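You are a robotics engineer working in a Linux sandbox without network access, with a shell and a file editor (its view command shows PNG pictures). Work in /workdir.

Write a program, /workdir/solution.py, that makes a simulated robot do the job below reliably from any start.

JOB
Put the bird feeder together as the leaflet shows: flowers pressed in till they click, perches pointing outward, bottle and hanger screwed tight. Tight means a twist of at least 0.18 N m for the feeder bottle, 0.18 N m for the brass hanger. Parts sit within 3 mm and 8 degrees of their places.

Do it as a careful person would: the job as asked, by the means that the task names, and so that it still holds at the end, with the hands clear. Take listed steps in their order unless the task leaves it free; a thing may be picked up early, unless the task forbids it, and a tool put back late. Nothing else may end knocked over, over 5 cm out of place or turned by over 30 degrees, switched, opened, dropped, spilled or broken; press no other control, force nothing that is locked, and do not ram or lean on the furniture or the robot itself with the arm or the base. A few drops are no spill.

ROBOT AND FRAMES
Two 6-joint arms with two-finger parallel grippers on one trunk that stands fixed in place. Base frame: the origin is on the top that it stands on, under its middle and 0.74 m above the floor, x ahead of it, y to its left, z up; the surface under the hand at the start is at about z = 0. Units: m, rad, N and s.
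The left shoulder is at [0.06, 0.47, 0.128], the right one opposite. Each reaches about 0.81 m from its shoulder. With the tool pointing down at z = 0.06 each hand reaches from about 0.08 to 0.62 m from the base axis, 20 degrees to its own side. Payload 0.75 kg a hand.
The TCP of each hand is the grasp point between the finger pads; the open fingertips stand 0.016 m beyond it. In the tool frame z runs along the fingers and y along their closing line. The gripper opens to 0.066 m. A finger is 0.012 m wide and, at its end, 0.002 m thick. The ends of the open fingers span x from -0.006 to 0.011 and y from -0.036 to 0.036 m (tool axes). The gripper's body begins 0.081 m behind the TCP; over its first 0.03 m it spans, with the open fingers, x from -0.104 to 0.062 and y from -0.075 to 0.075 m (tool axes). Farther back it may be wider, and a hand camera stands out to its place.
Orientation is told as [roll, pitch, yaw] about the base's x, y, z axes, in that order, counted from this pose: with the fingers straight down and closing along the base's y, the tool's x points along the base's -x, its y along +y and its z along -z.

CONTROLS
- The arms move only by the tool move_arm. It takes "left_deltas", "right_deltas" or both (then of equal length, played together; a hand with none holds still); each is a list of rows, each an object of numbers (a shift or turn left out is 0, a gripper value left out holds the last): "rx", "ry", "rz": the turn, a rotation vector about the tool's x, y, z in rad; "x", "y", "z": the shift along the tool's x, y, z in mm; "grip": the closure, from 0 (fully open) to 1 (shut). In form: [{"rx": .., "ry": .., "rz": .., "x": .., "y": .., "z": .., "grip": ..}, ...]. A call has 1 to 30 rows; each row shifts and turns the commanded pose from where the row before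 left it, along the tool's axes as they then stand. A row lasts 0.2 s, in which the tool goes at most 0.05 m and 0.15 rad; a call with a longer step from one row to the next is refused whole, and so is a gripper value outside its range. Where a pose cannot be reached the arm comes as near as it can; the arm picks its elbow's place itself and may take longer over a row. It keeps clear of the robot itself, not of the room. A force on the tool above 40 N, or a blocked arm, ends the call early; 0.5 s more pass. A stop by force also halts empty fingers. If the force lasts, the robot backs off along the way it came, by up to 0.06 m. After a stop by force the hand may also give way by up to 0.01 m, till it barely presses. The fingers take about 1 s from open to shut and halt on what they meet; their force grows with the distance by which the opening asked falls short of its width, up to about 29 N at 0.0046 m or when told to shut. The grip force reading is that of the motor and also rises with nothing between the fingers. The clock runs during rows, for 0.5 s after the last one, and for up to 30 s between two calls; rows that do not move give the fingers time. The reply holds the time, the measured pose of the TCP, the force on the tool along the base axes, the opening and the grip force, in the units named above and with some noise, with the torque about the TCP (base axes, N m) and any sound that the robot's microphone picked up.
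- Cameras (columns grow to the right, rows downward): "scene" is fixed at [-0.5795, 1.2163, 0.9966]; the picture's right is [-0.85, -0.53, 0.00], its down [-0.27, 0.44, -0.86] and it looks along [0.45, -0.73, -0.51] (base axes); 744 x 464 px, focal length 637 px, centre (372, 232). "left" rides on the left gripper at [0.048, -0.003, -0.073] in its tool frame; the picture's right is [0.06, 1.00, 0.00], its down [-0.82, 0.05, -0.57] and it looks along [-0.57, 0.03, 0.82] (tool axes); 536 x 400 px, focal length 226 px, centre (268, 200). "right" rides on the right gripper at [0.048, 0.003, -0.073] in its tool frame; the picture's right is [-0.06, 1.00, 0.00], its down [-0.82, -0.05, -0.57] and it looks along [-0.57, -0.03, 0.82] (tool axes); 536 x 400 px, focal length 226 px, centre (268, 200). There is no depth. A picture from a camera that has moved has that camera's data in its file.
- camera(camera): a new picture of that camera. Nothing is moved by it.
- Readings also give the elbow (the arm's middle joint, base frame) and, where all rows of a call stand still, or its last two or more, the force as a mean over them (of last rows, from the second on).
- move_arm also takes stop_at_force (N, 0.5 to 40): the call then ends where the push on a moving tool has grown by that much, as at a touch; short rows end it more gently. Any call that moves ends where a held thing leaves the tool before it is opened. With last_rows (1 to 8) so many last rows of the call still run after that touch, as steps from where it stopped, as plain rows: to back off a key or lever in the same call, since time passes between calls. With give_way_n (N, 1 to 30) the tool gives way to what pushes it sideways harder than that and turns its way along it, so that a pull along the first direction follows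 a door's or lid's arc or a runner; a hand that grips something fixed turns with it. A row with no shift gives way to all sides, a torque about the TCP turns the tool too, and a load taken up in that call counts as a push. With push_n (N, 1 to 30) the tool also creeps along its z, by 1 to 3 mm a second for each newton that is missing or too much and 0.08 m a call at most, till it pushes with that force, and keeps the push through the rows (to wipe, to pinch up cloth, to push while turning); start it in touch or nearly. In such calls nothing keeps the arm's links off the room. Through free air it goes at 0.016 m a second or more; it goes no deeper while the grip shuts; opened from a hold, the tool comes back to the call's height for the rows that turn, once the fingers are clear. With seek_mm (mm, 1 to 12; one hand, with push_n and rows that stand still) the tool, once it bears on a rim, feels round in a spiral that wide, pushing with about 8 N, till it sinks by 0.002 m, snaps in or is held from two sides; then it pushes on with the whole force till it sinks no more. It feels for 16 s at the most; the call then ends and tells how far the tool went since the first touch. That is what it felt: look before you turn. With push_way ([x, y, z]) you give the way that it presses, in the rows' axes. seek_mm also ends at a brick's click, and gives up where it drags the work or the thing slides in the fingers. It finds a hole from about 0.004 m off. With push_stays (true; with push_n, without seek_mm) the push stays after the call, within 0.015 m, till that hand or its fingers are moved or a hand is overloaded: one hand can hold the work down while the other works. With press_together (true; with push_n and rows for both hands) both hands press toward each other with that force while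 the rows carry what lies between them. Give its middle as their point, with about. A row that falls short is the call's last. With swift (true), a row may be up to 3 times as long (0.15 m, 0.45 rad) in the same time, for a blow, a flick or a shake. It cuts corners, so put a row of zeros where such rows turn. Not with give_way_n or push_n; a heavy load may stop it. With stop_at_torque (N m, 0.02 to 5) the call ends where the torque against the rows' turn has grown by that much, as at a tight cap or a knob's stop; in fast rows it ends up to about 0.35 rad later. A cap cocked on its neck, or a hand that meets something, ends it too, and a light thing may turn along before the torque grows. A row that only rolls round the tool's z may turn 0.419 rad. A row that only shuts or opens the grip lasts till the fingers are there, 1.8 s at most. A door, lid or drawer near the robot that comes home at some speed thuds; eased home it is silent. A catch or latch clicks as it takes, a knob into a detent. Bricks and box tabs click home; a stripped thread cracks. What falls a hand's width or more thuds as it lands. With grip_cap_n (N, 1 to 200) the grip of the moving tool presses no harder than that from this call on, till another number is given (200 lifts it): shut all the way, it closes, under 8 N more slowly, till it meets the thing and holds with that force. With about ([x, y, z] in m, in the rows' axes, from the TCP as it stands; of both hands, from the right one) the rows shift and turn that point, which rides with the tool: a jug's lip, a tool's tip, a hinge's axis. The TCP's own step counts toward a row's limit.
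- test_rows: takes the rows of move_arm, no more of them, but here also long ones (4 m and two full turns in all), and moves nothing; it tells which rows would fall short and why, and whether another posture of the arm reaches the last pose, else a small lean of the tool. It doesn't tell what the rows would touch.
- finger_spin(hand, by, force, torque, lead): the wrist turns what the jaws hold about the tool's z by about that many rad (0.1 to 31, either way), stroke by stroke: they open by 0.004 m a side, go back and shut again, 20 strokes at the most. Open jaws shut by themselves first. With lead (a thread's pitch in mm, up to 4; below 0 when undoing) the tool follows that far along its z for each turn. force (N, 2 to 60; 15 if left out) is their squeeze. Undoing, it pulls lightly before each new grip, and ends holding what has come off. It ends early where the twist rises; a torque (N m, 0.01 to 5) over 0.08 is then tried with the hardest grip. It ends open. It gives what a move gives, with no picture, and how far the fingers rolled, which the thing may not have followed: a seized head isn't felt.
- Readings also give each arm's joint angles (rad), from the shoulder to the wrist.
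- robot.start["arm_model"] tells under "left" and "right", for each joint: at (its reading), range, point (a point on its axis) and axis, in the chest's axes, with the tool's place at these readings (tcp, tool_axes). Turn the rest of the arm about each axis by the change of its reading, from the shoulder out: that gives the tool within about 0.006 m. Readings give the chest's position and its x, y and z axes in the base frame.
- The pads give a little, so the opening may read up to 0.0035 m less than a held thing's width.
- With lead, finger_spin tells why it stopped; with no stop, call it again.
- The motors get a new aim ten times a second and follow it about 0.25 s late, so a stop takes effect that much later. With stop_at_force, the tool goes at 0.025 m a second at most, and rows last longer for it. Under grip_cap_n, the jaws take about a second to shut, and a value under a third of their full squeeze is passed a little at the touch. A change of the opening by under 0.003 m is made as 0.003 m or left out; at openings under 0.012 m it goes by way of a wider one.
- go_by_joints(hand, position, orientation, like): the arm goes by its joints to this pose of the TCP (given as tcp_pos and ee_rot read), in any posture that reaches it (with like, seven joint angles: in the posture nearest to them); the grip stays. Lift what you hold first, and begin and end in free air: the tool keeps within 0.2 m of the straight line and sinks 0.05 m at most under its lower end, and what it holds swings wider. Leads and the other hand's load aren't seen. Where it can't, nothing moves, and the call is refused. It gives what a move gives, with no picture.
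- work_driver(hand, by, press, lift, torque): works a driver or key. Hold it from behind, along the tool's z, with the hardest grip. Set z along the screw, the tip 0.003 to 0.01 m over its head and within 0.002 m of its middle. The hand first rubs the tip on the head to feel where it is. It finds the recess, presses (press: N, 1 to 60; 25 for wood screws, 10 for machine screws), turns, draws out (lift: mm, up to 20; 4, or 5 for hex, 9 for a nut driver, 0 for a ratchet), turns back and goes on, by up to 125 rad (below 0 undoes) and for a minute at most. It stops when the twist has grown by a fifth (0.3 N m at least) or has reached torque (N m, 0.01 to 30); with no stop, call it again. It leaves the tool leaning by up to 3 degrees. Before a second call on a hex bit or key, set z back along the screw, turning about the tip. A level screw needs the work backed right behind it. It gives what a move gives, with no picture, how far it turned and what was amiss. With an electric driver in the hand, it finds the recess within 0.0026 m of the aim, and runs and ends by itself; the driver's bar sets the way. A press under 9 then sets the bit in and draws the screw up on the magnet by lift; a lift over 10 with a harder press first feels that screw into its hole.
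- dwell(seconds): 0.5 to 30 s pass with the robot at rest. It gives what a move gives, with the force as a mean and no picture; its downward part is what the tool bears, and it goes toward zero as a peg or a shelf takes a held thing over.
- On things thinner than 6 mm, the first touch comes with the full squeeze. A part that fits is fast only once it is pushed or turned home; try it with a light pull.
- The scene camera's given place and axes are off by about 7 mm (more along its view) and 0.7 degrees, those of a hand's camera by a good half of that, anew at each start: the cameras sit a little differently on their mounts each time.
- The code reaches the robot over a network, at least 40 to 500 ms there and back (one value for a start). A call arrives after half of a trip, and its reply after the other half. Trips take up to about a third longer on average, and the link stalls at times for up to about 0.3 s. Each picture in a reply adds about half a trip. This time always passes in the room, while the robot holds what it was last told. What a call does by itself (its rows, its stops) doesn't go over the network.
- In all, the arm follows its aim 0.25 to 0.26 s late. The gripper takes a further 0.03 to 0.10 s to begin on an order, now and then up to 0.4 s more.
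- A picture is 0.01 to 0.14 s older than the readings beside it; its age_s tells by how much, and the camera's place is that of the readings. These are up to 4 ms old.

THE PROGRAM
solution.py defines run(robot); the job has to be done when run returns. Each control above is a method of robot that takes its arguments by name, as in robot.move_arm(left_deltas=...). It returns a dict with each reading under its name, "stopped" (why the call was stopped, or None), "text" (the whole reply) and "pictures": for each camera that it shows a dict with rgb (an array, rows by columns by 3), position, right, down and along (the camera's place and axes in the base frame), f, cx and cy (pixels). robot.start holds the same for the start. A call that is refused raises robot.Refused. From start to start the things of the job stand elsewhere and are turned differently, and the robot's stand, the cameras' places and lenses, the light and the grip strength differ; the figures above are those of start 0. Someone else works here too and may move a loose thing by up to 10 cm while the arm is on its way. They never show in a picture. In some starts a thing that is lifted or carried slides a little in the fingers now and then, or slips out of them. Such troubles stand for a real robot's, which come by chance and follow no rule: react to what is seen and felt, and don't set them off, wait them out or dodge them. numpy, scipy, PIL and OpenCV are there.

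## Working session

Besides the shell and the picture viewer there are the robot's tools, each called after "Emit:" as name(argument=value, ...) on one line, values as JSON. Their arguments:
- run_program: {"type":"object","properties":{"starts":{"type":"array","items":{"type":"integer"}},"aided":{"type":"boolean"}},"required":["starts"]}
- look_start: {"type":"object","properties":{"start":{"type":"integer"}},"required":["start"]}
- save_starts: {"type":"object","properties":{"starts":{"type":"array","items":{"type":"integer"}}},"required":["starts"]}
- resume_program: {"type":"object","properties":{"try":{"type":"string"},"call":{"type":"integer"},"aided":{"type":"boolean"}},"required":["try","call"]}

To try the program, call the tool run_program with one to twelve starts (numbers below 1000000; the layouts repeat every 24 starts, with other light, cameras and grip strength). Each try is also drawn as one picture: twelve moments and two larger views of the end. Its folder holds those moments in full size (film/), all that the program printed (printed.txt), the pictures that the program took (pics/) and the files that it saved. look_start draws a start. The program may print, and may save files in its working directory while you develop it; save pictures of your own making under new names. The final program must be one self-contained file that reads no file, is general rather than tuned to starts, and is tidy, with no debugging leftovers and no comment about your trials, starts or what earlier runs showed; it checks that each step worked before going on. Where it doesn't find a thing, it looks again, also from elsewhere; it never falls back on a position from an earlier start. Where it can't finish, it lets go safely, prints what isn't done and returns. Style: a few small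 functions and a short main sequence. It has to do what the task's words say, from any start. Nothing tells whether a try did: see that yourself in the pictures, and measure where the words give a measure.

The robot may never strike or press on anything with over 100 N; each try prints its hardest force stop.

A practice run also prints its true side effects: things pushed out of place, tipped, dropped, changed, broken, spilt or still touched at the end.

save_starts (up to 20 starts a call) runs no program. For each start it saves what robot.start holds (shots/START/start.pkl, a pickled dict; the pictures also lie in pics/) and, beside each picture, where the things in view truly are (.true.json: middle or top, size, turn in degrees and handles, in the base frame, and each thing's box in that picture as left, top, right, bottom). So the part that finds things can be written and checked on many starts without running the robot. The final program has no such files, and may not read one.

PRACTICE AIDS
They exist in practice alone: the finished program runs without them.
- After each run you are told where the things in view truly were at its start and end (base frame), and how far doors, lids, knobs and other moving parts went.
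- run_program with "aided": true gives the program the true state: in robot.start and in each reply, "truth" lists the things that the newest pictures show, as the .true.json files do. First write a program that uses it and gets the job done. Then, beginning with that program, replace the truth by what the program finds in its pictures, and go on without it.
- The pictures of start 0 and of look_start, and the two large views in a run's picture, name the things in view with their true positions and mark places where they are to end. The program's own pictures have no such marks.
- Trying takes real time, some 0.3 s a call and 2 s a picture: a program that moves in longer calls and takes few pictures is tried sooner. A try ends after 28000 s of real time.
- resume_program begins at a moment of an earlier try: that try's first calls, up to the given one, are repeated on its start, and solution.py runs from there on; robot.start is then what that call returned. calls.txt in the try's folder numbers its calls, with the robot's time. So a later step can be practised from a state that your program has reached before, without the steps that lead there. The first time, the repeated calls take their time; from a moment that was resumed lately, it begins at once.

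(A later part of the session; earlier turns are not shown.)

View /workdir/v.png

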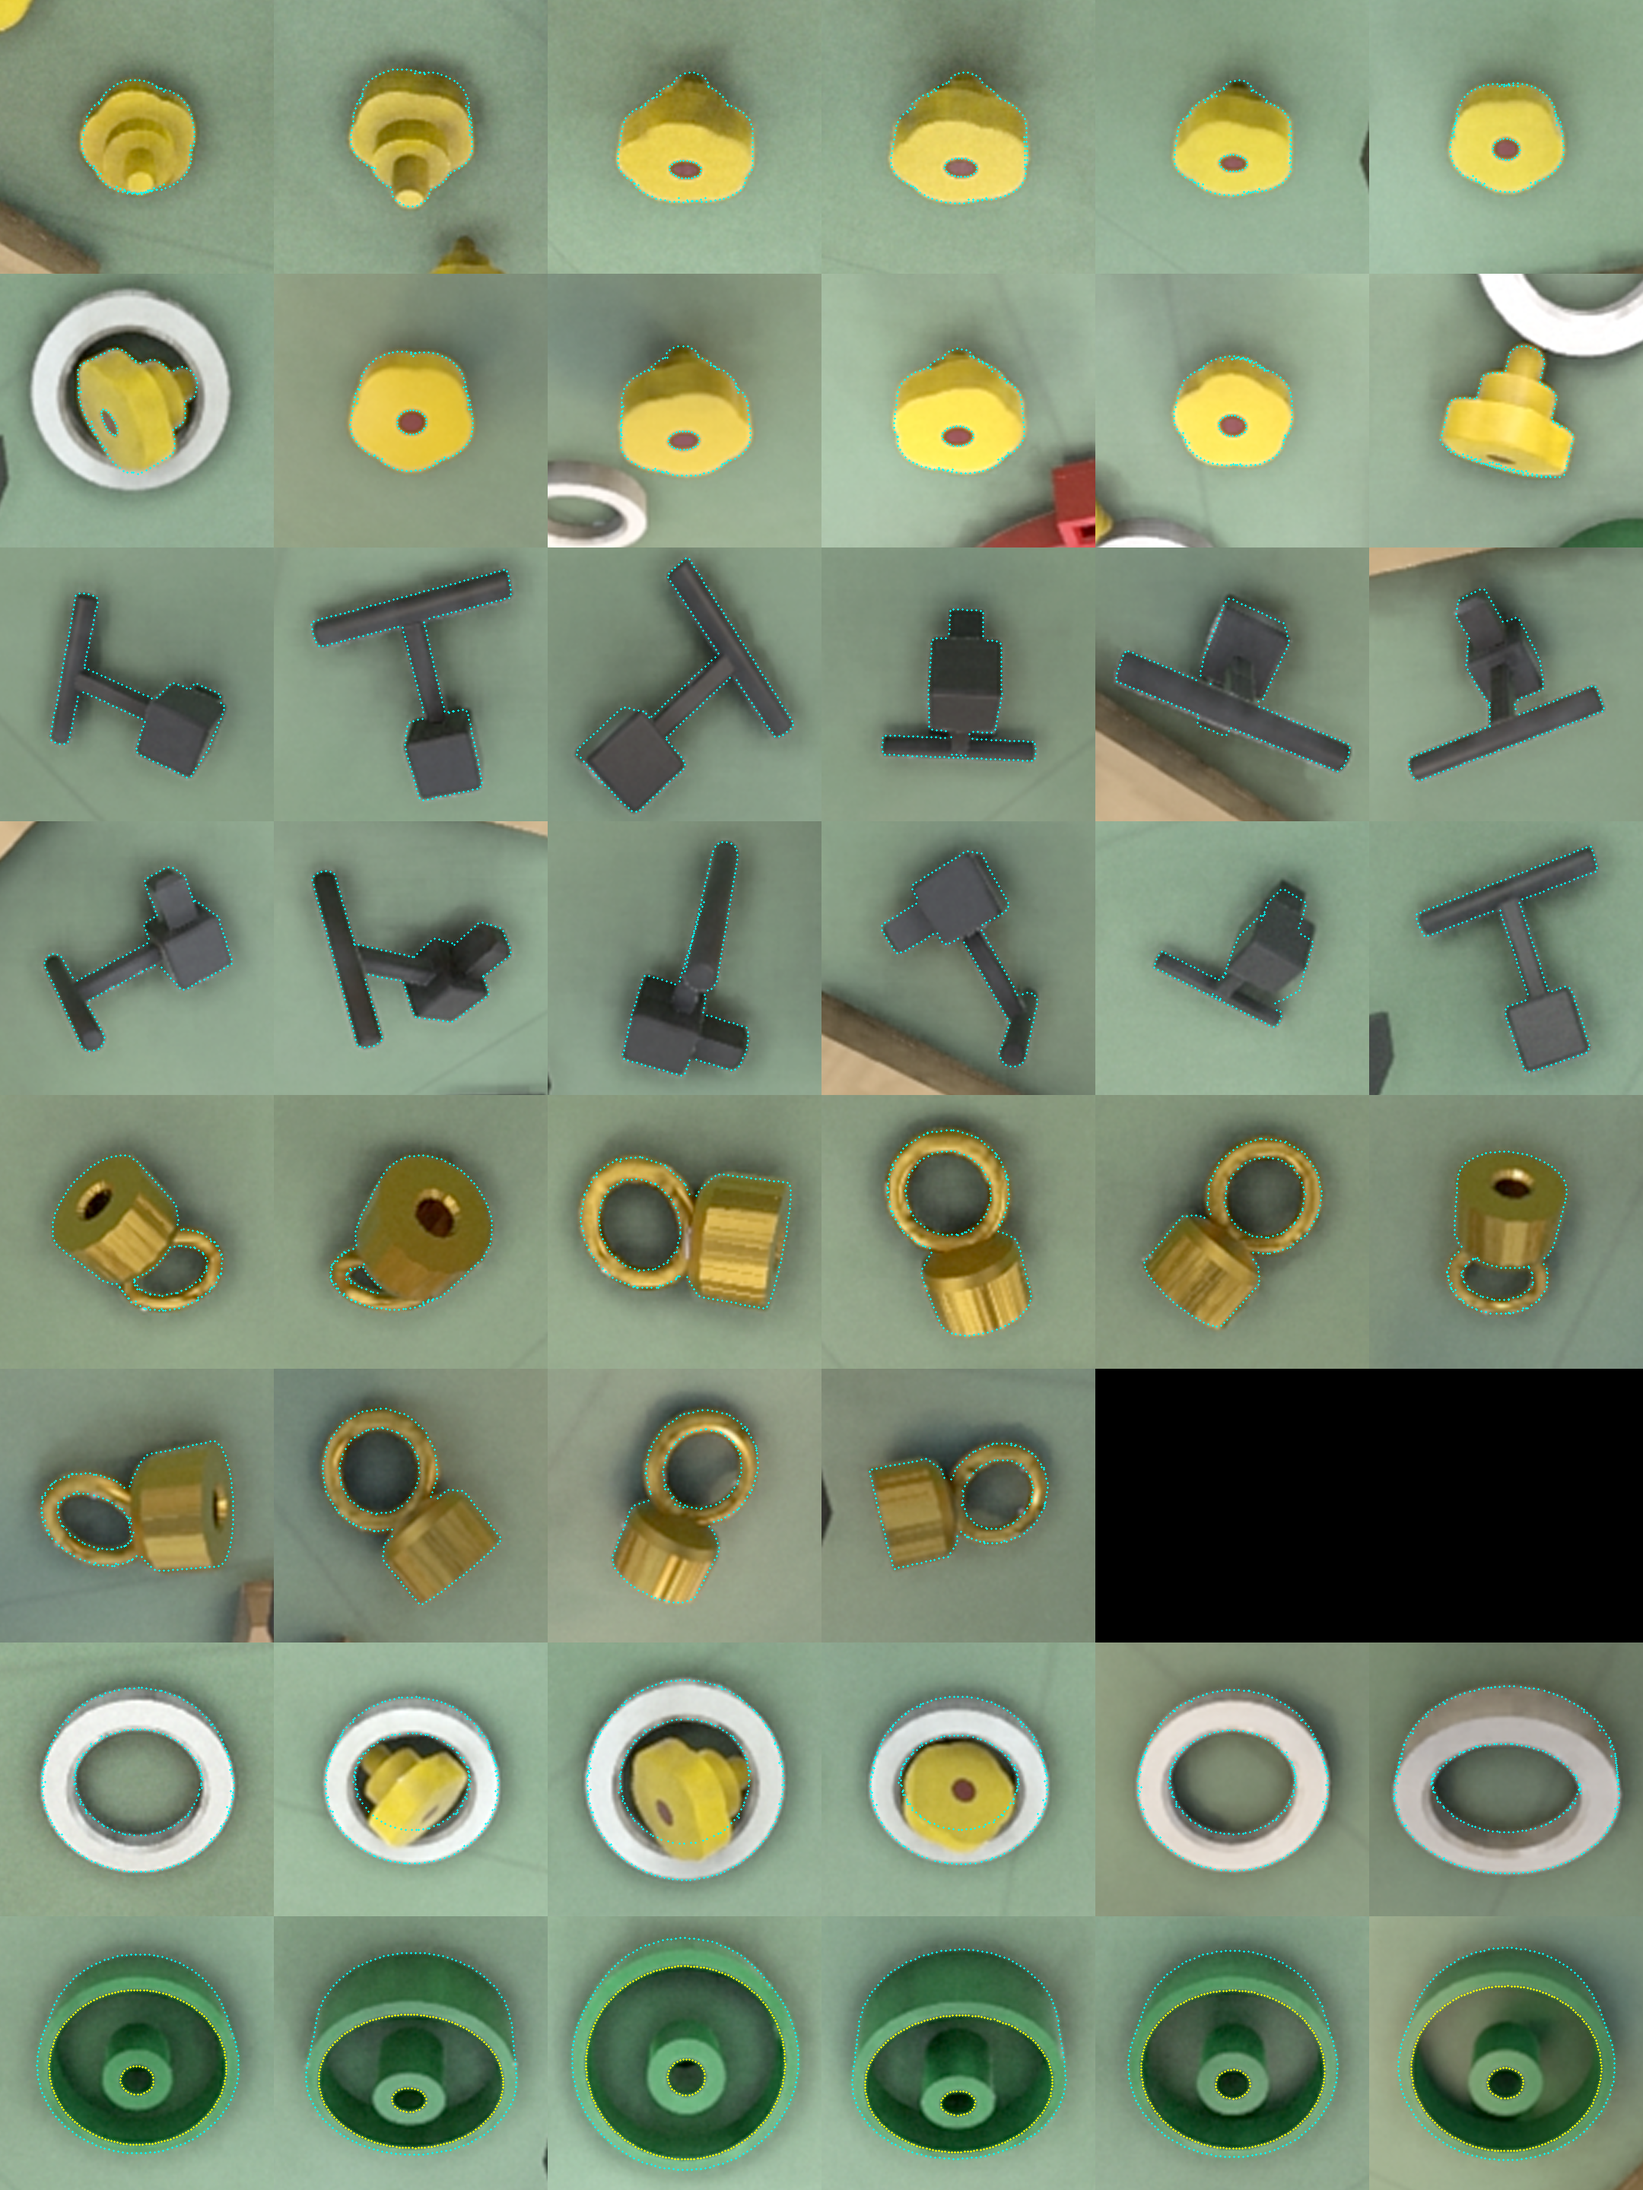

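View /workdir/v_bottle.png

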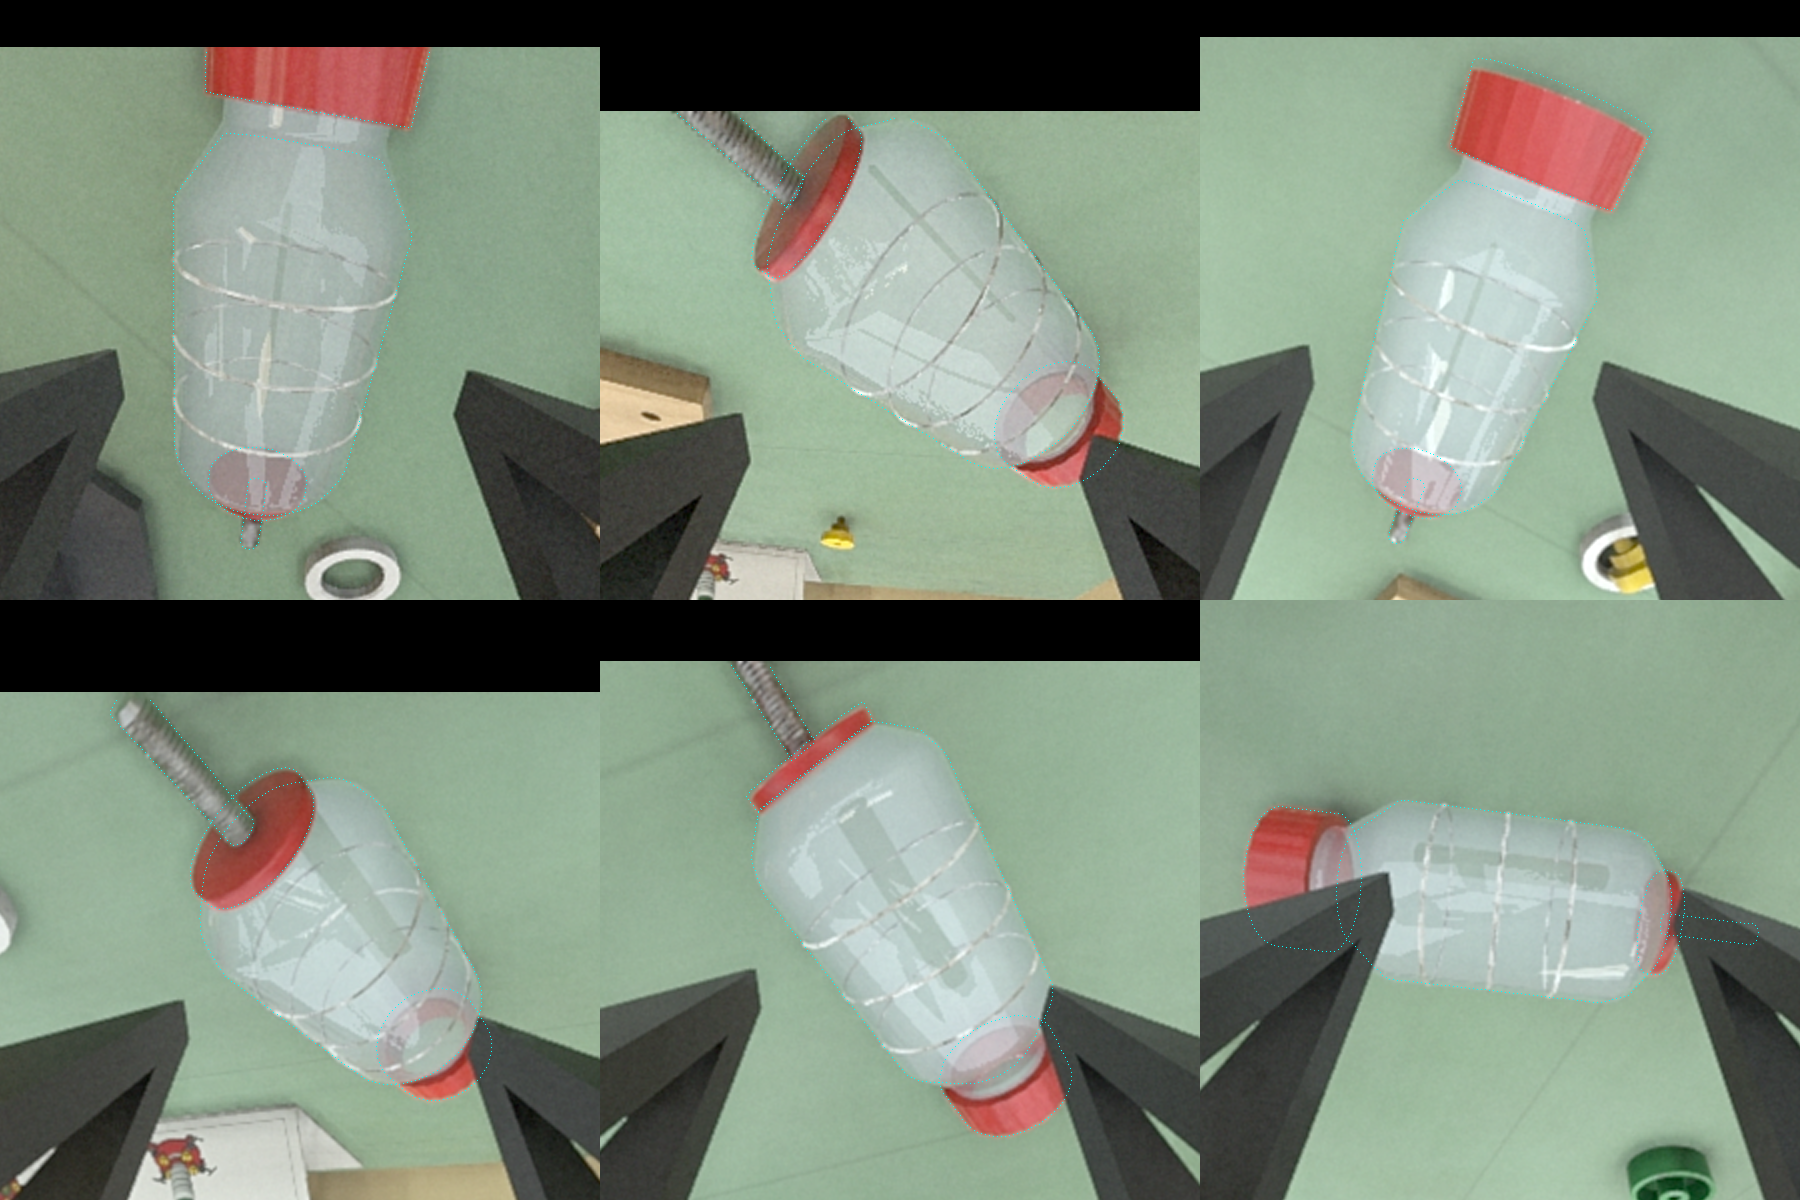

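```bash
cd /workdir; ls; ls dev runs; wc -l dev/*.py; cat dev/probe_base.py
```

```text
dev
pics
runs
shots
solution.py
start0
summ.py
v.png
v1.png
v2.png
v3.png
v_bottle.png
v_flower.png
v_hanger.png
v_moat.png
v_perch.png
v_seal.png
dev:
cal.pkl
cu.py
fing.py
fing2.py
fitdish.py
fitparts.py
fr.py
kin.py
kin2.pkl
kin2.py
kin3.py
probe_base.py
view.py
vis0.py

runs:
002_start1
004_start0
005_start20
005_start4
006_start15
006_start20
006_start4
006_start9
007_start2
007_start26
007_start30
007_start6
   13 dev/cu.py
   19 dev/fing.py
   35 dev/fing2.py
   51 dev/fitdish.py
   85 dev/fitparts.py
   12 dev/fr.py
   14 dev/kin.py
   16 dev/kin2.py
   50 dev/kin3.py
   74 dev/probe_base.py
   16 dev/view.py
  128 dev/vis0.py
  513 total
import numpy as np, pickle, time
from scipy.spatial.transform import Rotation as Rot
np.set_printoptions(precision=4,suppress=True,linewidth=250)
R0=np.diag([-1.,1.,-1.])
def rpy2R(rpy): return Rot.from_euler('xyz',rpy).as_matrix()@R0
def R2rpy(R): return Rot.from_matrix(R@R0.T).as_euler('xyz')
def ori(yaw=0,pitch=0,roll=0): return rpy2R(np.radians([roll,pitch,yaw]))
def Rx(a): c,s=np.cos(a),np.sin(a); return np.array([[1,0,0],[0,c,-s],[0,s,c]])
def Ry(a): c,s=np.cos(a),np.sin(a); return np.array([[c,0,s],[0,1,0],[-s,0,c]])
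def Rz(a): c,s=np.cos(a),np.sin(a); return np.array([[c,-s,0],[s,c,0],[0,0,1]])
SH={'left':np.array([0.06,0.47,0.128]),'right':np.array([0.06,-0.47,0.128])}
RT0=np.array([[0,0,1],[0,1,0],[-1,0,0.]])
L1=np.hypot(.05955,.3); A1=np.arctan2(.05955,.3); L2=.3; L3=.1998
def fk(h,q):
    B=Rz(q[0]); F=B@Ry(q[1]+q[2]-np.pi/2); W=F@Rx(q[3])@Ry(q[4])@Rx(q[5])
    return SH[h]+B@Ry(q[1])@[.05955,0,.3]+F[:,0]*L2+W[:,0]*L3, W@RT0
def wrap(a): return (a+np.pi)%(2*np.pi)-np.pi
def ik(h,p,R,near=None,check=True):
    w=np.array(p)-R[:,2]*L3-SH[h]; az=np.arctan2(w[1],w[0]); r=np.hypot(w[0],w[1]); D=np.hypot(r,w[2])
    if check and (D>0.600 or D<0.14): return None
    D=min(D,0.6058)
    a=np.arccos((L1**2+D*D-L2**2)/(2*L1*D)); b=np.arccos((L1**2+L2**2-D*D)/(2*L1*L2))
    q1=np.arctan2(r,w[2])-a-A1; q3=np.pi-b+A1
    M=(Rz(az)@Ry(q1+q3-np.pi/2)).T@R@RT0.T
    q5=np.arccos(np.clip(M[0,0],-1,1)); q4=np.arctan2(M[1,0],-M[2,0]); q6=np.arctan2(M[0,1],M[0,2])
    q=np.array([az,q1,q3,q4,q5,q6]); q2=np.array([az,q1,q3,wrap(q4+np.pi),-q5,wrap(q6+np.pi)])
    if near is not None and np.abs(q2-near).sum()<np.abs(q-near).sum(): q=q2
    if check and (q1>1.2 or q1<-1.8 or q3>3.05 or q[4]>2.15 or q[4]<-1.8 or abs(q[5])>2.95 or abs(q[3])>2.95): return None
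    return q
def azim(h,p): return np.degrees(np.arctan2(p[1]-SH[h][1],p[0]-SH[h][0]))
LOG=[]; MOV=[]
OUT=open('out.txt','w')
def say(*a): print(*a,file=OUT,flush=True)
class Arm:
    def __init__(s,robot,name):
        s.r=robot; s.n=name; s.sg=1 if name=='right' else -1; s.read(robot.start); s.qc=s.q.copy(); s.cp,s.cR=s.p.copy(),s.R.copy()
    def read(s,d):
        n=s.n; s.p=np.array(d[n+'_tcp_pos']); s.R=rpy2R(d[n+'_ee_rot']); s.F=np.array(d[n+'_ft_force']); s.last=d
        s.q=np.array(d[n+'_joint angles'])[[0,1,3,4,5,6]]*[s.sg,1,1,s.sg,1,s.sg]
    def play(s,poses,tag='',extra=[],**kw):
        rows=[]; p,R=s.cp,s.cR
        for p2,R2 in poses:
            t=R.T@(p2-p)*1000; rv=Rot.from_matrix(R.T@R2).as_rotvec(); p,R=p2,R2
            rows.append({k:float(v) for k,v in zip(['x','y','z','rx','ry','rz'],[*t,*rv])})
        rows+=extra
        for i in range(0,len(rows),30):
            d=s.r.move_arm(**{s.n+'_deltas':rows[i:i+30]},**kw)
            if d['stopped']: break
        s.read(d); s.cp,s.cR=(s.p.copy(),s.R.copy()) if d['stopped'] else (p,R)
        s.qc=ik(s.n,s.cp,s.cR,s.q,False); s.show(tag,d); return d
    def line(s,p,R=None,tag='',step=0.04,n=None,**kw):
        R=s.cR if R is None else R; p=np.array(p,float)
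        rv=Rot.from_matrix(s.cR.T@R).as_rotvec(); d=p-s.cp
        n=n or max(1,int(np.ceil(max(np.linalg.norm(d)/step,np.linalg.norm(rv)/0.13))))
        return s.play([(s.cp+d*t,s.cR@Rot.from_rotvec(rv*t).as_matrix()) for t in np.arange(1,n+1)/n],tag,**kw)
    def joints(s,q,tag='',**kw):
        n=1
        while True:
            P=[fk(s.n,s.qc+(q-s.qc)*t) for t in np.arange(n+1)/n]
            if all(np.linalg.norm(a[0]-b[0])<0.045 and Rot.from_matrix(a[1].T@b[1]).magnitude()<0.14 for a,b in zip(P,P[1:])): break
            n+=1
        return s.play(P[1:],tag,**kw)
    def jump(s,p,R,tag=''):
        q=ik(s.n,p,R,s.qc*[1,1,1,0,1,0]); like=np.insert(q*[s.sg,1,1,s.sg,1,s.sg],2,0)
        d=s.r.go_by_joints(hand=s.n,position=[float(v) for v in p],orientation=[float(v) for v in R2rpy(R)],like=[float(v) for v in like])
        s.read(d); s.cp,s.cR,s.qc=np.array(p,float),R,q; s.show(tag+' jump',d); return d
    def show(s,tag,d):
        MOV.append((tag,s.n,s.qc.copy(),s.cp.copy(),s.cR.copy(),{k:v for k,v in d.items() if k not in('pictures',)}))
        say(f"{s.n[0]} {tag} t={d['t']:.1f} cmd",np.round(s.cp*1000,1),'err',np.round((s.p-s.cp)*1000,1),'dq',np.round((s.q-s.qc)*1000),'F',s.F,'T',d[s.n+'_torque'],'op',d[s.n+'_opening'],d[s.n+'_grasp_force'],'q',np.round(s.q,2),d['stopped'] or '')
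    def grip(s,g,**kw): return s.play([],'grip',extra=[dict(grip=g)],**kw)
    def pic(s,tag=''):
        d=s.r.camera(camera=s.n); LOG.append((tag,s.n,d,s.last,s.qc.copy())); return d
def dump():
    pickle.dump(LOG,open('log.pkl','wb')); pickle.dump(MOV,open('mov.pkl','wb'))
```

```bash
cd /workdir; cat dev/vis0.py; cat dev/fitdish.py; cat dev/fitparts.py
```

```text
import cv2, numpy as np
from scipy.spatial.transform import Rotation
np.set_printoptions(precision=4,suppress=True,linewidth=220)
cv2.setNumThreads(1)
def rot(v): return cv2.Rodrigues(np.asarray(v,float))[0]
def rotvec(R): return Rotation.from_matrix(R[:3,:3]).as_rotvec()
def pose(p=(0,0,0),R=np.eye(3)):
    T=np.eye(4); T[:3,:3]=R[:3,:3]; T[:3,3]=p; return T
def inv(T): return pose(-T[:3,:3].T@T[:3,3],T[:3,:3].T)
def apply(T,P): return P@T[:3,:3].T+T[:3,3]
def Rx(a): return rot([a,0,0])
def Ry(a): return rot([0,a,0])
def Rz(a): return rot([0,0,a])
def circle(r,z,n=32,x=0,y=0):
    a=np.arange(n)*2*np.pi/n
    return np.c_[x+r*np.cos(a),y+r*np.sin(a),np.full(n,z)]
def lathe(prof,n=32,x=0,y=0): return np.vstack([circle(r,z,n,x,y) for r,z in prof])
def box(x0,x1,y0,y1,z0,z1): return np.array([[x,y,z] for x in(x0,x1) for y in(y0,y1) for z in(z0,z1)],float)
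def ring(prof,n):
    cs=[circle(r,z,n) for r,z in prof]
    return [np.array([c[j%n] for c in cs for j in(i,i+1)]) for i in range(n)]
def ramp(x,a,b): return np.clip((x-a)/(b-a),0,1)
class Pic:
    def __init__(s,p):
        s.raw=p['rgb']; s.f=p['f']; s.c=np.array([p['cx'],p['cy']])-0.5
        s.T=pose(p['position'],Rotation.from_matrix(np.c_[p['right'],p['down'],p['along']]).as_matrix())
        s.rgb=p['rgb'].astype(np.float32); s._m={}
        sm=s.rgb[::4,::4].reshape(-1,3); r,g,b=sm.T
        t=(g>r*1.08)&(g>b*1.03)&(r>0.6*g)&(g>60)
        s.table=np.median(sm[t],0) if t.sum()>50 else np.array([130,160,125.])
        n=cv2.GaussianBlur(s.rgb,(0,0),0.7)*(np.array([130,162,126.])/s.table).astype(np.float32)+6
        s.a=np.log(n[...,0]/n[...,1]); s.b=np.log(n[...,2]/n[...,1]); s.l=n.max(2)/168
        s.hide=np.zeros(s.a.shape,np.uint8)
    def m(s,k):
        if k not in s._m:
            a,b,l=s.a,s.b,s.l
            s._m[k]={'red':lambda:ramp(a,0.2,0.5)*ramp(b,-0.5,-0.3),
              'yellow':lambda:ramp(b,-0.5,-0.95)*ramp(a,0.7,0.5)*ramp(a,-0.3,-0.1),
              'brass':lambda:ramp(b,-0.4,-0.7)*ramp(a,-0.2,0),
              'black':lambda:ramp(l,0.75,0.5)*ramp(a,-0.2,-0.08)*ramp(a,0.45,0.25)*ramp(b,-0.4,-0.2),
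              'white':lambda:ramp(l,0.3,0.5)*ramp(a+b,-0.35,-0.15)*ramp(a,0.3,0.15),
              'green':lambda:ramp(a,-0.28,-0.45),
              'wood':lambda:ramp(a,-0.08,0.1)*ramp(a,0.6,0.45)*ramp(b,-0.95,-0.7)*ramp(b,-0.1,-0.2),
              'dark':lambda:ramp(l,0.75,0.25)}[k]().astype(np.float32)
        return s._m[k]
    def proj(s,P): return P[:,:2]/np.maximum(P[:,2:],1e-3)*s.f+s.c
def outline(pic,pieces,T,gap=3.):
    """pieces in object frame, T camera<-object"""
    mask=np.zeros(pic.a.shape,np.uint8); X=[];N=[]
    for P in pieces:
        C=apply(T,P)
        if C[:,2].min()<0.01: continue
        U=pic.proj(C); h=cv2.convexHull(U.astype(np.float32),returnPoints=False)[:,0]
        cv2.fillConvexPoly(mask,(np.clip(U[h],-2000,2000)*16).astype(np.int32),1,8,4)
        x,n=sample(P[h],U[h],C[h,2],gap); X.append(x); N.append(n)
    X=np.vstack(X);N=np.vstack(N); U=pic.proj(apply(T,X))
    o=np.round(U+2*N).astype(int); ok=(o[:,0]>1)&(o[:,1]>1)&(o[:,0]<mask.shape[1]-2)&(o[:,1]<mask.shape[0]-2)
    ok[ok]=mask[o[ok,1],o[ok,0]]==0
    return X[ok],N[ok],mask
def sample(P,U,Z,gap):
    D=np.roll(U,-1,0)-U; L=np.hypot(*D.T)+1e-9; S=np.r_[0,np.cumsum(L)]
    s=(np.arange(max(int(min(S[-1],3000)/gap),4))+.5); s*=S[-1]/len(s)
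    i=np.searchsorted(S,s)-1; j=(i+1)%len(P); t=(s-S[i])/L[i]; t=t*Z[i]/(t*Z[i]+(1-t)*Z[j])
    n=np.c_[D[i,1],-D[i,0]]/L[i,None]
    if np.sum(U[:,0]*D[:,1]-U[:,1]*D[:,0])<0: n=-n
    return P[i]+t[:,None]*(P[j]-P[i]),n
def grab(im,U): 
    U=U.astype(np.float32); return cv2.remap(im,U[...,0],U[...,1],cv2.INTER_LINEAR,borderMode=cv2.BORDER_REPLICATE)
def edges(pic,k,U,N,reach):
    s=np.arange(-reach-2,reach+2.1,1.)
    p=grab(pic.m(k),U[:,None]+s[:,None]*N[:,None])
    r=(p[:,:-4]+p[:,1:-3]-p[:,3:-1]-p[:,4:])/2
    i=np.argmax(r*(1-0.4*(s[2:-2]/reach)**2),1); w=r[np.arange(len(U)),i]; d=s[2:-2][i]
    for _ in range(2):
        c=grab(pic.rgb,U[:,None]+(d[:,None]+np.arange(-2.25,2.3,.5))[...,None]*N[:,None])
        a=c[:,:2].mean(1); b=c[:,-2:].mean(1)
        t=np.clip(((c-b[:,None])*(a-b)[:,None]).sum(2)/(((a-b)**2).sum(1)[:,None]+1),0,1)
        d=d+(t.sum(1)*.5-2.5)
    E=U+d[:,None]*N
    hid=grab(pic.hide,E[:,None]+np.array([-2,0,2.])[:,None]*N[:,None]).max(1)>0
    H,W=pic.a.shape; hid|=(E[:,0]<3)|(E[:,1]<3)|(E[:,0]>W-4)|(E[:,1]>H-4)
    return E,np.where(hid,0,ramp(w,0.15,0.5))
def features(pic,shape,T,gap=3.):
    out=[]
    for k,pcs in shape['solid'].items():
        X,N,_=outline(pic,pcs,T,gap); out.append((k,X,N))
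    eye=inv(T)[:3,3]
    for k,P,nz in shape.get('marks',[]):
        v=eye-P.mean(0); C=apply(T,P)
        if v@nz>0.35*np.linalg.norm(v) and C[:,2].min()>0.01:
            X,N=sample(P,pic.proj(C),C[:,2],gap*0.7); out.append((k,X,N))
    return out
def match(pic,shape,T,reach):
    X=[];N=[];E=[];W=[]
    for k,x,n in features(pic,shape,T):
        if not len(x): continue
        e,w=edges(pic,k,pic.proj(apply(T,x)),n,reach); X.append(x);N.append(n);E.append(e);W.append(w)
    return np.vstack(X),np.vstack(N),np.vstack(E),np.concatenate(W)
def system(pic,T,X,N,E,W,scale):
    C=apply(T,X); r=((E-pic.proj(C))*N).sum(1)
    g=np.c_[N,-(N*C[:,:2]).sum(1)/C[:,2]]*pic.f/C[:,2:]
    g=g@T[:3,:3]
    J=np.c_[g,np.cross(X,g)]; w=W/(1+(r/scale)**2)**2
    return J,r,w
def fit(pic,shape,T,reaches=(16,12,8,5,3,3,3),prior=(0.01,0.1)):
    for reach in reaches:
        m=match(pic,shape,T,reach)
        for it in range(3):
            J,r,w=system(pic,T,*m,max(reach/2.5,1.0))
            H=J.T@(J*w[:,None])+np.diag(np.repeat(1/np.array(prior)**2,3))*reach/3
            d=np.linalg.solve(H,J.T@(w*r)); T=T@pose(d[:3],rot(d[3:]))
    J,r,w=system(pic,T,*m,1.0)
    return T,np.sqrt((w*r*r).sum()/w.sum()),w.sum(),len(w)
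def draw(pic,shape,T,s=2,roi=None,gamma=1):
    im=cv2.resize((255*(pic.raw/255.)**gamma).astype(np.uint8),None,fx=s,fy=s,interpolation=cv2.INTER_CUBIC); A=[]
    for k,x,n in features(pic,shape,T,2):
        U=(pic.proj(apply(T,x))+.5)*s-.5; A.append(U)
        for u in U: cv2.circle(im,(int(round(u[0])),int(round(u[1]))),0 if s<3 else 1,(0,255,255) if k!='dark' else (255,255,0),-1)
    if roi:
        c=(np.vstack(A).min(0)+np.vstack(A).max(0))/2
        im=cv2.warpAffine(im,np.array([[1,0,roi*s-int(c[0])],[0,1,roi*s-int(c[1])]],float),(2*roi*s,2*roi*s))
    return im
def hide_fingers(pic):
    m=((pic.l<0.42)&(np.abs(pic.a)<0.35)).astype(np.uint8); m[:130]=0
    m=cv2.morphologyEx(m,cv2.MORPH_OPEN,np.ones((5,5)))
    n,lab,st,_=cv2.connectedComponentsWithStats(m)
    big=np.isin(lab,[i for i in range(1,n) if st[i,4]>6000]).astype(np.uint8)
    pic.hide=cv2.dilate(big,np.ones((7,7)))
import sys; sys.path.insert(0,'dev')
from vis0 import *; from view import grid
import pickle
P0=dict(R=70,H=20,ch=3.5,pr=50,prr=9,pz=31,ph=4.2,phz=29.6,sr=80,sw=9,sz=20.2,sh=4.25,shz=18.5,nr=15,nr2=12,nz2=39,disc=10,nz=42,z0=0)
def dish(p):
    q={k:v/1000 for k,v in p.items()}; g=lambda k:q[k]
    S=[lathe([(q['R'],0),(q['R'],q['H']-q['ch']),(q['R']-q['ch'],q['H'])],72),lathe([(q['nr'],0.02),(q['nr'],q['nz2']),(q['nr2'],q['nz'])])]; M=[('dark',circle(q['disc'],q['nz']),np.array([0,0,1.]))]
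    for i in range(4):
        T=pose(R=Rz(i*np.pi/2))
        S+=[apply(T,lathe([(q['prr'],0.02),(q['prr'],q['pz'])],24,q['pr'])),apply(T,box(0.06,0.089,-q['sw'],q['sw'],q['z0'],q['sz']))]
        M+=[('dark',apply(T,circle(q['ph'],q['phz'],24,q['pr'])),np.array([0,0,1.])),('dark',apply(T,np.array([[q['sr']+a*q['sh'],b*q['sh'],q['shz']] for a,b in[(1,1),(-1,1),(-1,-1),(1,-1)]])),np.array([0,0,1.]))]
    return dict(solid={'red':S},marks=M)
def load(name,runs=('006_start4','006_start20','006_start9','006_start15')):
    out=[]
    for run in runs:
        for i,((k,t),h,d,l,qc) in enumerate(pickle.load(open(f'runs/{run}/log.pkl','rb'))):
            if name in k[0]:
                pic=Pic(d['pictures'][h]); hide_fingers(pic); pic.tag=f'{run[9:]}:{i}'; pic.h=h; pic.last=l; out.append((pic,t))
    return out
def calib(mk,P,data,Ts,keys,iters=4,reach=3):
    P=dict(P)
    for it in range(iters):
        sh=mk(P); Hs=np.eye(len(keys))*0.5; gs=np.zeros(len(keys)); tot=[]
        pert=[mk({**P,k:P[k]+0.1}) for k in keys]
        for i,(pic,t) in enumerate(data):
            Ts[i],rms,n,_=fit(pic,sh,Ts[i],(reach,3)); tot.append(rms); T=Ts[i]
            X,N,E,W=match(pic,sh,T,reach); J,r,w=system(pic,T,X,N,E,W,1.2); U=pic.proj(apply(T,X))
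            from scipy.spatial import cKDTree
            Jp=[]
            for s2 in pert:
                f2=features(pic,s2,T,0.5); U2=pic.proj(apply(T,np.vstack([x for _,x,_ in f2]))); N2=np.vstack([x for _,_,x in f2])
                dd,j=cKDTree(np.c_[U2,N2*3]).query(np.c_[U,N*3]); v=((U2[j]-U)*N).sum(1)/0.1; Jp.append(np.where(dd<1.5,v,0))
            Jp=np.array(Jp).T; A=J.T@(J*w[:,None])+np.eye(6)*1e-3; B=J.T@(Jp*w[:,None])
            Hs+=Jp.T@(Jp*w[:,None])-B.T@np.linalg.solve(A,B); gs+=Jp.T@(w*r)-B.T@np.linalg.solve(A,J.T@(w*r))
        d=np.linalg.solve(Hs,gs)
        for k,v in zip(keys,d): P[k]=round(P[k]+float(np.clip(v,-1,1)),2)
        print(np.mean(tot).round(3),P)
    print('sd',dict(zip(keys,np.sqrt(np.diag(np.linalg.inv(Hs))).round(2).tolist())))
    return P
if __name__=='__main__':
    data=load('dish'); sh=dish(P0); Ts=[]
    for pic,t in data:
        T=inv(pic.T)@pose([*t['centre'][:2],0],Rz(np.radians(t['yaw'])))
        T,*r=fit(pic,sh,T,(24,20,16,12,8,5,3,3)); Ts.append(T); print(pic.tag,r)
    P=calib(dish,P0,data,Ts,['R','H','ch','pr','ph','phz','sr','sw','sz','sh','shz','disc'],6)
    grid([draw(pic,dish(P),T)[:560] for (pic,t),T in list(zip(data,Ts))[::3]],2)
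    for (pic,t),T in zip(data,Ts):
        C=pose([*t['centre'][:2],0],Rz(np.radians(t['yaw'])))@inv(T)
        tool=pose(pic.last[pic.h+'_tcp_pos'],Rotation.from_euler('xyz',pic.last[pic.h+'_ee_rot']).as_matrix()@np.diag([-1,1,-1]))
        tt=C@inv(pic.T)@tool
        print(pic.tag,pic.h,'cam dp',((C-pic.T)[:3,3]*1000).round(1),'tcp dp',((tt-tool)[:3,3]*1000).round(1),'rot world',np.degrees(rotvec(C@inv(pic.T))).round(2),'rot tool',np.degrees(rotvec(inv(tool)@tt)).round(2))
import sys; sys.path.insert(0,'dev')
from fitdish import *
UP=np.array([0,0,1.])
def mm(p): return {k:v/1000 for k,v in p.items()}
def flower(p):
    q=mm(p); lob=[lathe([(q['lr'],q['hz']),(q['lr'],0.025)],20,(q['R']-q['lr'])*np.cos(a),(q['R']-q['lr'])*np.sin(a)) for a in np.arange(5)*2*np.pi/5]
    return dict(solid={'yellow':lob+[lathe([(q['cr'],q['cz']),(q['cr'],q['hz'])],20),lathe([(q['sr']-q['ch'],q['z0']),(q['sr'],q['z0']+q['ch']),(q['sr'],q['cz'])],16)]},marks=[('dot',circle(q['dot'],0.025,16),UP)])
PF=dict(R=14,lr=9,hz=17,cr=8.5,cz=10,sr=3.8,ch=1.2,dot=3.2,z0=0)
def perch(p):
    q=mm(p); h=q['h']; c=0.0008
    hub=np.vstack([box(-h,h,-h+c,h-c,q['hz']+c,q['top']-c),box(-h+c,h-c,-h,h,q['hz']+c,q['top']-c),box(-h+c,h-c,-h+c,h-c,q['hz'],q['top'])])
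    w=q['pw']; c=q['ch']
    peg=np.vstack([box(-w,w,-w,w,c,q['hz']),box(c-w,w-c,c-w,w-c,0,c)])
    return dict(solid={'black':[hub,peg,box(h,q['bx'],-q['aw'],q['aw'],q['az']-q['ah'],q['az']+q['ah']),apply(pose([q['bx'],0,q['bz']],Rx(np.pi/2)),lathe([(q['br'],-0.022),(q['br'],0.022)],12))]})
PP=dict(h=8,hz=12,top=29,pw=4,ch=1,bx=34,aw=2.3,az=19,ah=2,bz=19,br=2.6)
def hanger(p):
    q=mm(p); a=np.arange(8)*np.pi/4
    tor=[apply(pose([0,0,q['rz']],Rx(np.pi/2)),s) for s in ring([(q['rR']+q['rr']*np.cos(t),q['rr']*np.sin(t)) for t in a],16)]
    return dict(solid={'brass':[lathe([(q['r'],0),(q['r'],q['h']-q['ch']),(q['r']-q['ch'],q['h'])],24)]+tor})
PH=dict(r=13,h=18,ch=3,rz=31.5,rR=12,rr=2.5)
def seal(p):
    q=mm(p); return dict(solid={'white':ring([(q['R'],0),(q['R'],q['h']),(q['r']+q['ch'],q['h']),(q['r'],q['h']-q['ch']),(q['r'],q['ch']),(q['r']+q['ch'],0)],32)})
PS=dict(R=24,r=16,h=9,ch=1)
def moat(p):
    q=mm(p); return dict(solid={'green':[lathe([(q['R'],0),(q['R'],q['h'])],40),lathe([(q['tr'],0.01),(q['tr'],q['th'])],16)]},marks=[('dark',circle(q['hole'],q['th'],16),UP),('dark',circle(q['ri'],q['h'],40),UP)])
PM=dict(R=27,h=19,tr=8.5,th=21,hole=4,ri=24)
def bottle(p):
    q=mm(p); return dict(solid={'red':[lathe([(q['cr'],0),(q['cr'],q['ch'])],32),lathe([(q['tr'],q['t0']),(q['tr'],q['t1'])],24)],'steel':[lathe([(q['rr'],q['t1']),(q['rr'],0.157)],12)],
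      'glass':[lathe([(0.018,q['n1']),(q['R'],q['b0']),(q['R'],q['b1']),(q['R']-0.003,q['b1']+0.008),(0.017,q['t0'])],32)]})
PB=dict(cr=21,ch=17,tr=16,t0=118,t1=123,rr=3.3,R=28,n1=24,b0=40,b1=104)
old=Pic.m
def m(s,k):
    if k not in s._m:
        a,b,l=s.a,s.b,s.l
        if k=='dot': s._m[k]=(ramp(a,0.25,0.5)*ramp(b,-0.9,-0.4)).astype(np.float32)
        if k=='steel': s._m[k]=(ramp(a,-0.2,-0.05)*ramp(a,0.4,0.25)).astype(np.float32)
        if k=='glass': s._m[k]=(ramp(b,-0.2,-0.08)*ramp(a,0.4,0.25)*ramp(l,0.5,0.7)).astype(np.float32)
    return old(s,k)
Pic.m=m
def iou(pic,sh,T,roi):
    a=b=0
    for k,pcs in sh['solid'].items():
        if k in('steel','glass'): continue
        mask=np.zeros(pic.a.shape,np.uint8)
        for P in pcs: cv2.fillConvexPoly(mask,(cv2.convexHull(pic.proj(apply(T,P)).astype(np.float32))*16).astype(np.int32),1,8,4)
        M=(pic.m(k)>0.5)&roi; v=pic.hide==0; a+=(M&(mask>0)&v).sum(); b+=((M|(mask>0))&v).sum()
    return a/max(b,1)
def best(pic,sh,t,cen,cands,k,rad):
    c=apply(inv(pic.T),np.array([t['centre']])); u=pic.proj(c)[0]; roi=np.zeros(pic.a.shape,np.uint8); cv2.circle(roi,(int(u[0]),int(u[1])),int(rad*pic.f/c[0,2]),1,-1); roi=roi>0
    ys,xs=np.nonzero((pic.m(k)>0.5)&roi&(pic.hide==0)); out=[]
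    if len(xs)<50: return None,0
    for R in cands:
        T=inv(pic.T)@pose(np.array(t['centre'])-R@cen,R)
        if rad<0.08:
            _,_,mask=outline(pic,sh['solid'][k],T); y2,x2=np.nonzero(mask)
            T[:2,3]+=np.array([xs.mean()-x2.mean(),ys.mean()-y2.mean()])*c[0,2]/pic.f
        out.append((iou(pic,sh,T,roi),T))
    out.sort(key=lambda x:-x[0]); res=[]
    for s,T in out[:3]:
        T,rms,n,N=fit(pic,sh,T,(20,14,8,5,3,3) if rad>0.08 else (8,5,3,3,3),(0.003,0.05)); res.append((iou(pic,sh,T,roi)-rms*0.1,T))
    s,T=max(res,key=lambda x:x[0]); return T,s
def main(name):
    mk,P,key,cen,k,rad,keys={'flower':(flower,PF,'yellow f',[0,0,.0125],'yellow',.035,['lr','hz','cr','cz','sr','dot','z0']),
     'perch':(perch,PP,'black perch',[.0145,0,.0145],'black',.045,['h','hz','top','pw','bx','aw','az','ah','bz','br']),
     'hanger':(hanger,PH,'hanger',[0,0,.023],'brass',.045,['h','ch','rz','rR','rr']),
     'seal':(seal,PS,'seal',[0,0,.0045],'white',.045,['r','h']),'moat':(moat,PM,'moat',[0,0,.0105],'green',.05,['h','th','hole','ri']),
     'bottle':(bottle,PB,'bottle',[0,0,.0785],'red',.11,['cr','ch','tr','t0','t1','rr','R','b0','b1'])}[name]
    sh=mk(P); data=[];Ts=[]
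    for pic,t in load(key):
        tl=np.radians(t['tilt']); yaws=np.arange(24)*np.pi/12
        if name=='flower': C=[Rz(y)@Ry(tl)@Rz(s) for y in (yaws if t['tilt']==57 else [0]) for s in np.arange(4)*np.pi/10]
        elif name=='perch': C=[Rz(y)@R for y in yaws for R in ([Ry(tl)] if t['tilt']<50 else [Ry(-np.pi/2),Ry(-0.45)@Rx(np.pi/2),Ry(-0.45)@Rx(-np.pi/2)])]
        elif name=='hanger': C=[Rz(y)@Rx(tl) for y in yaws]
        elif name=='bottle': C=[Rz(y)@Ry(tl) for y in yaws]
        else: C=[np.eye(3)]
        T,s=best(pic,sh,t,np.array(cen),C,k,rad)
        if T is None: continue
        print(pic.tag,round(s,2),end=' | ')
        if s>(0.45 if name=='bottle' else 0.7): data.append((pic,t)); Ts.append(T)
    P=calib(mk,P,data,Ts,keys,5)
    for (pic,t),T in zip(data,Ts): 
        W=pic.T@T; print(pic.tag,t['tilt'],'up',W[2,:3].round(2),round(apply(W,np.array(cen))[2]*1000,1),end=' | ')
    r={'bottle':150}.get(name,60); n=len(data); st=max(1,n//12)
    grid([draw(pic,mk(P),T,2 if r>100 else 3,r,0.7) for (pic,t),T in list(zip(data,Ts))[::st][:12 if r<100 else 6]],6 if r<100 else 3,path=f'v_{name}.png')
for n in sys.argv[1:]: print('\n==',n); main(n)
```

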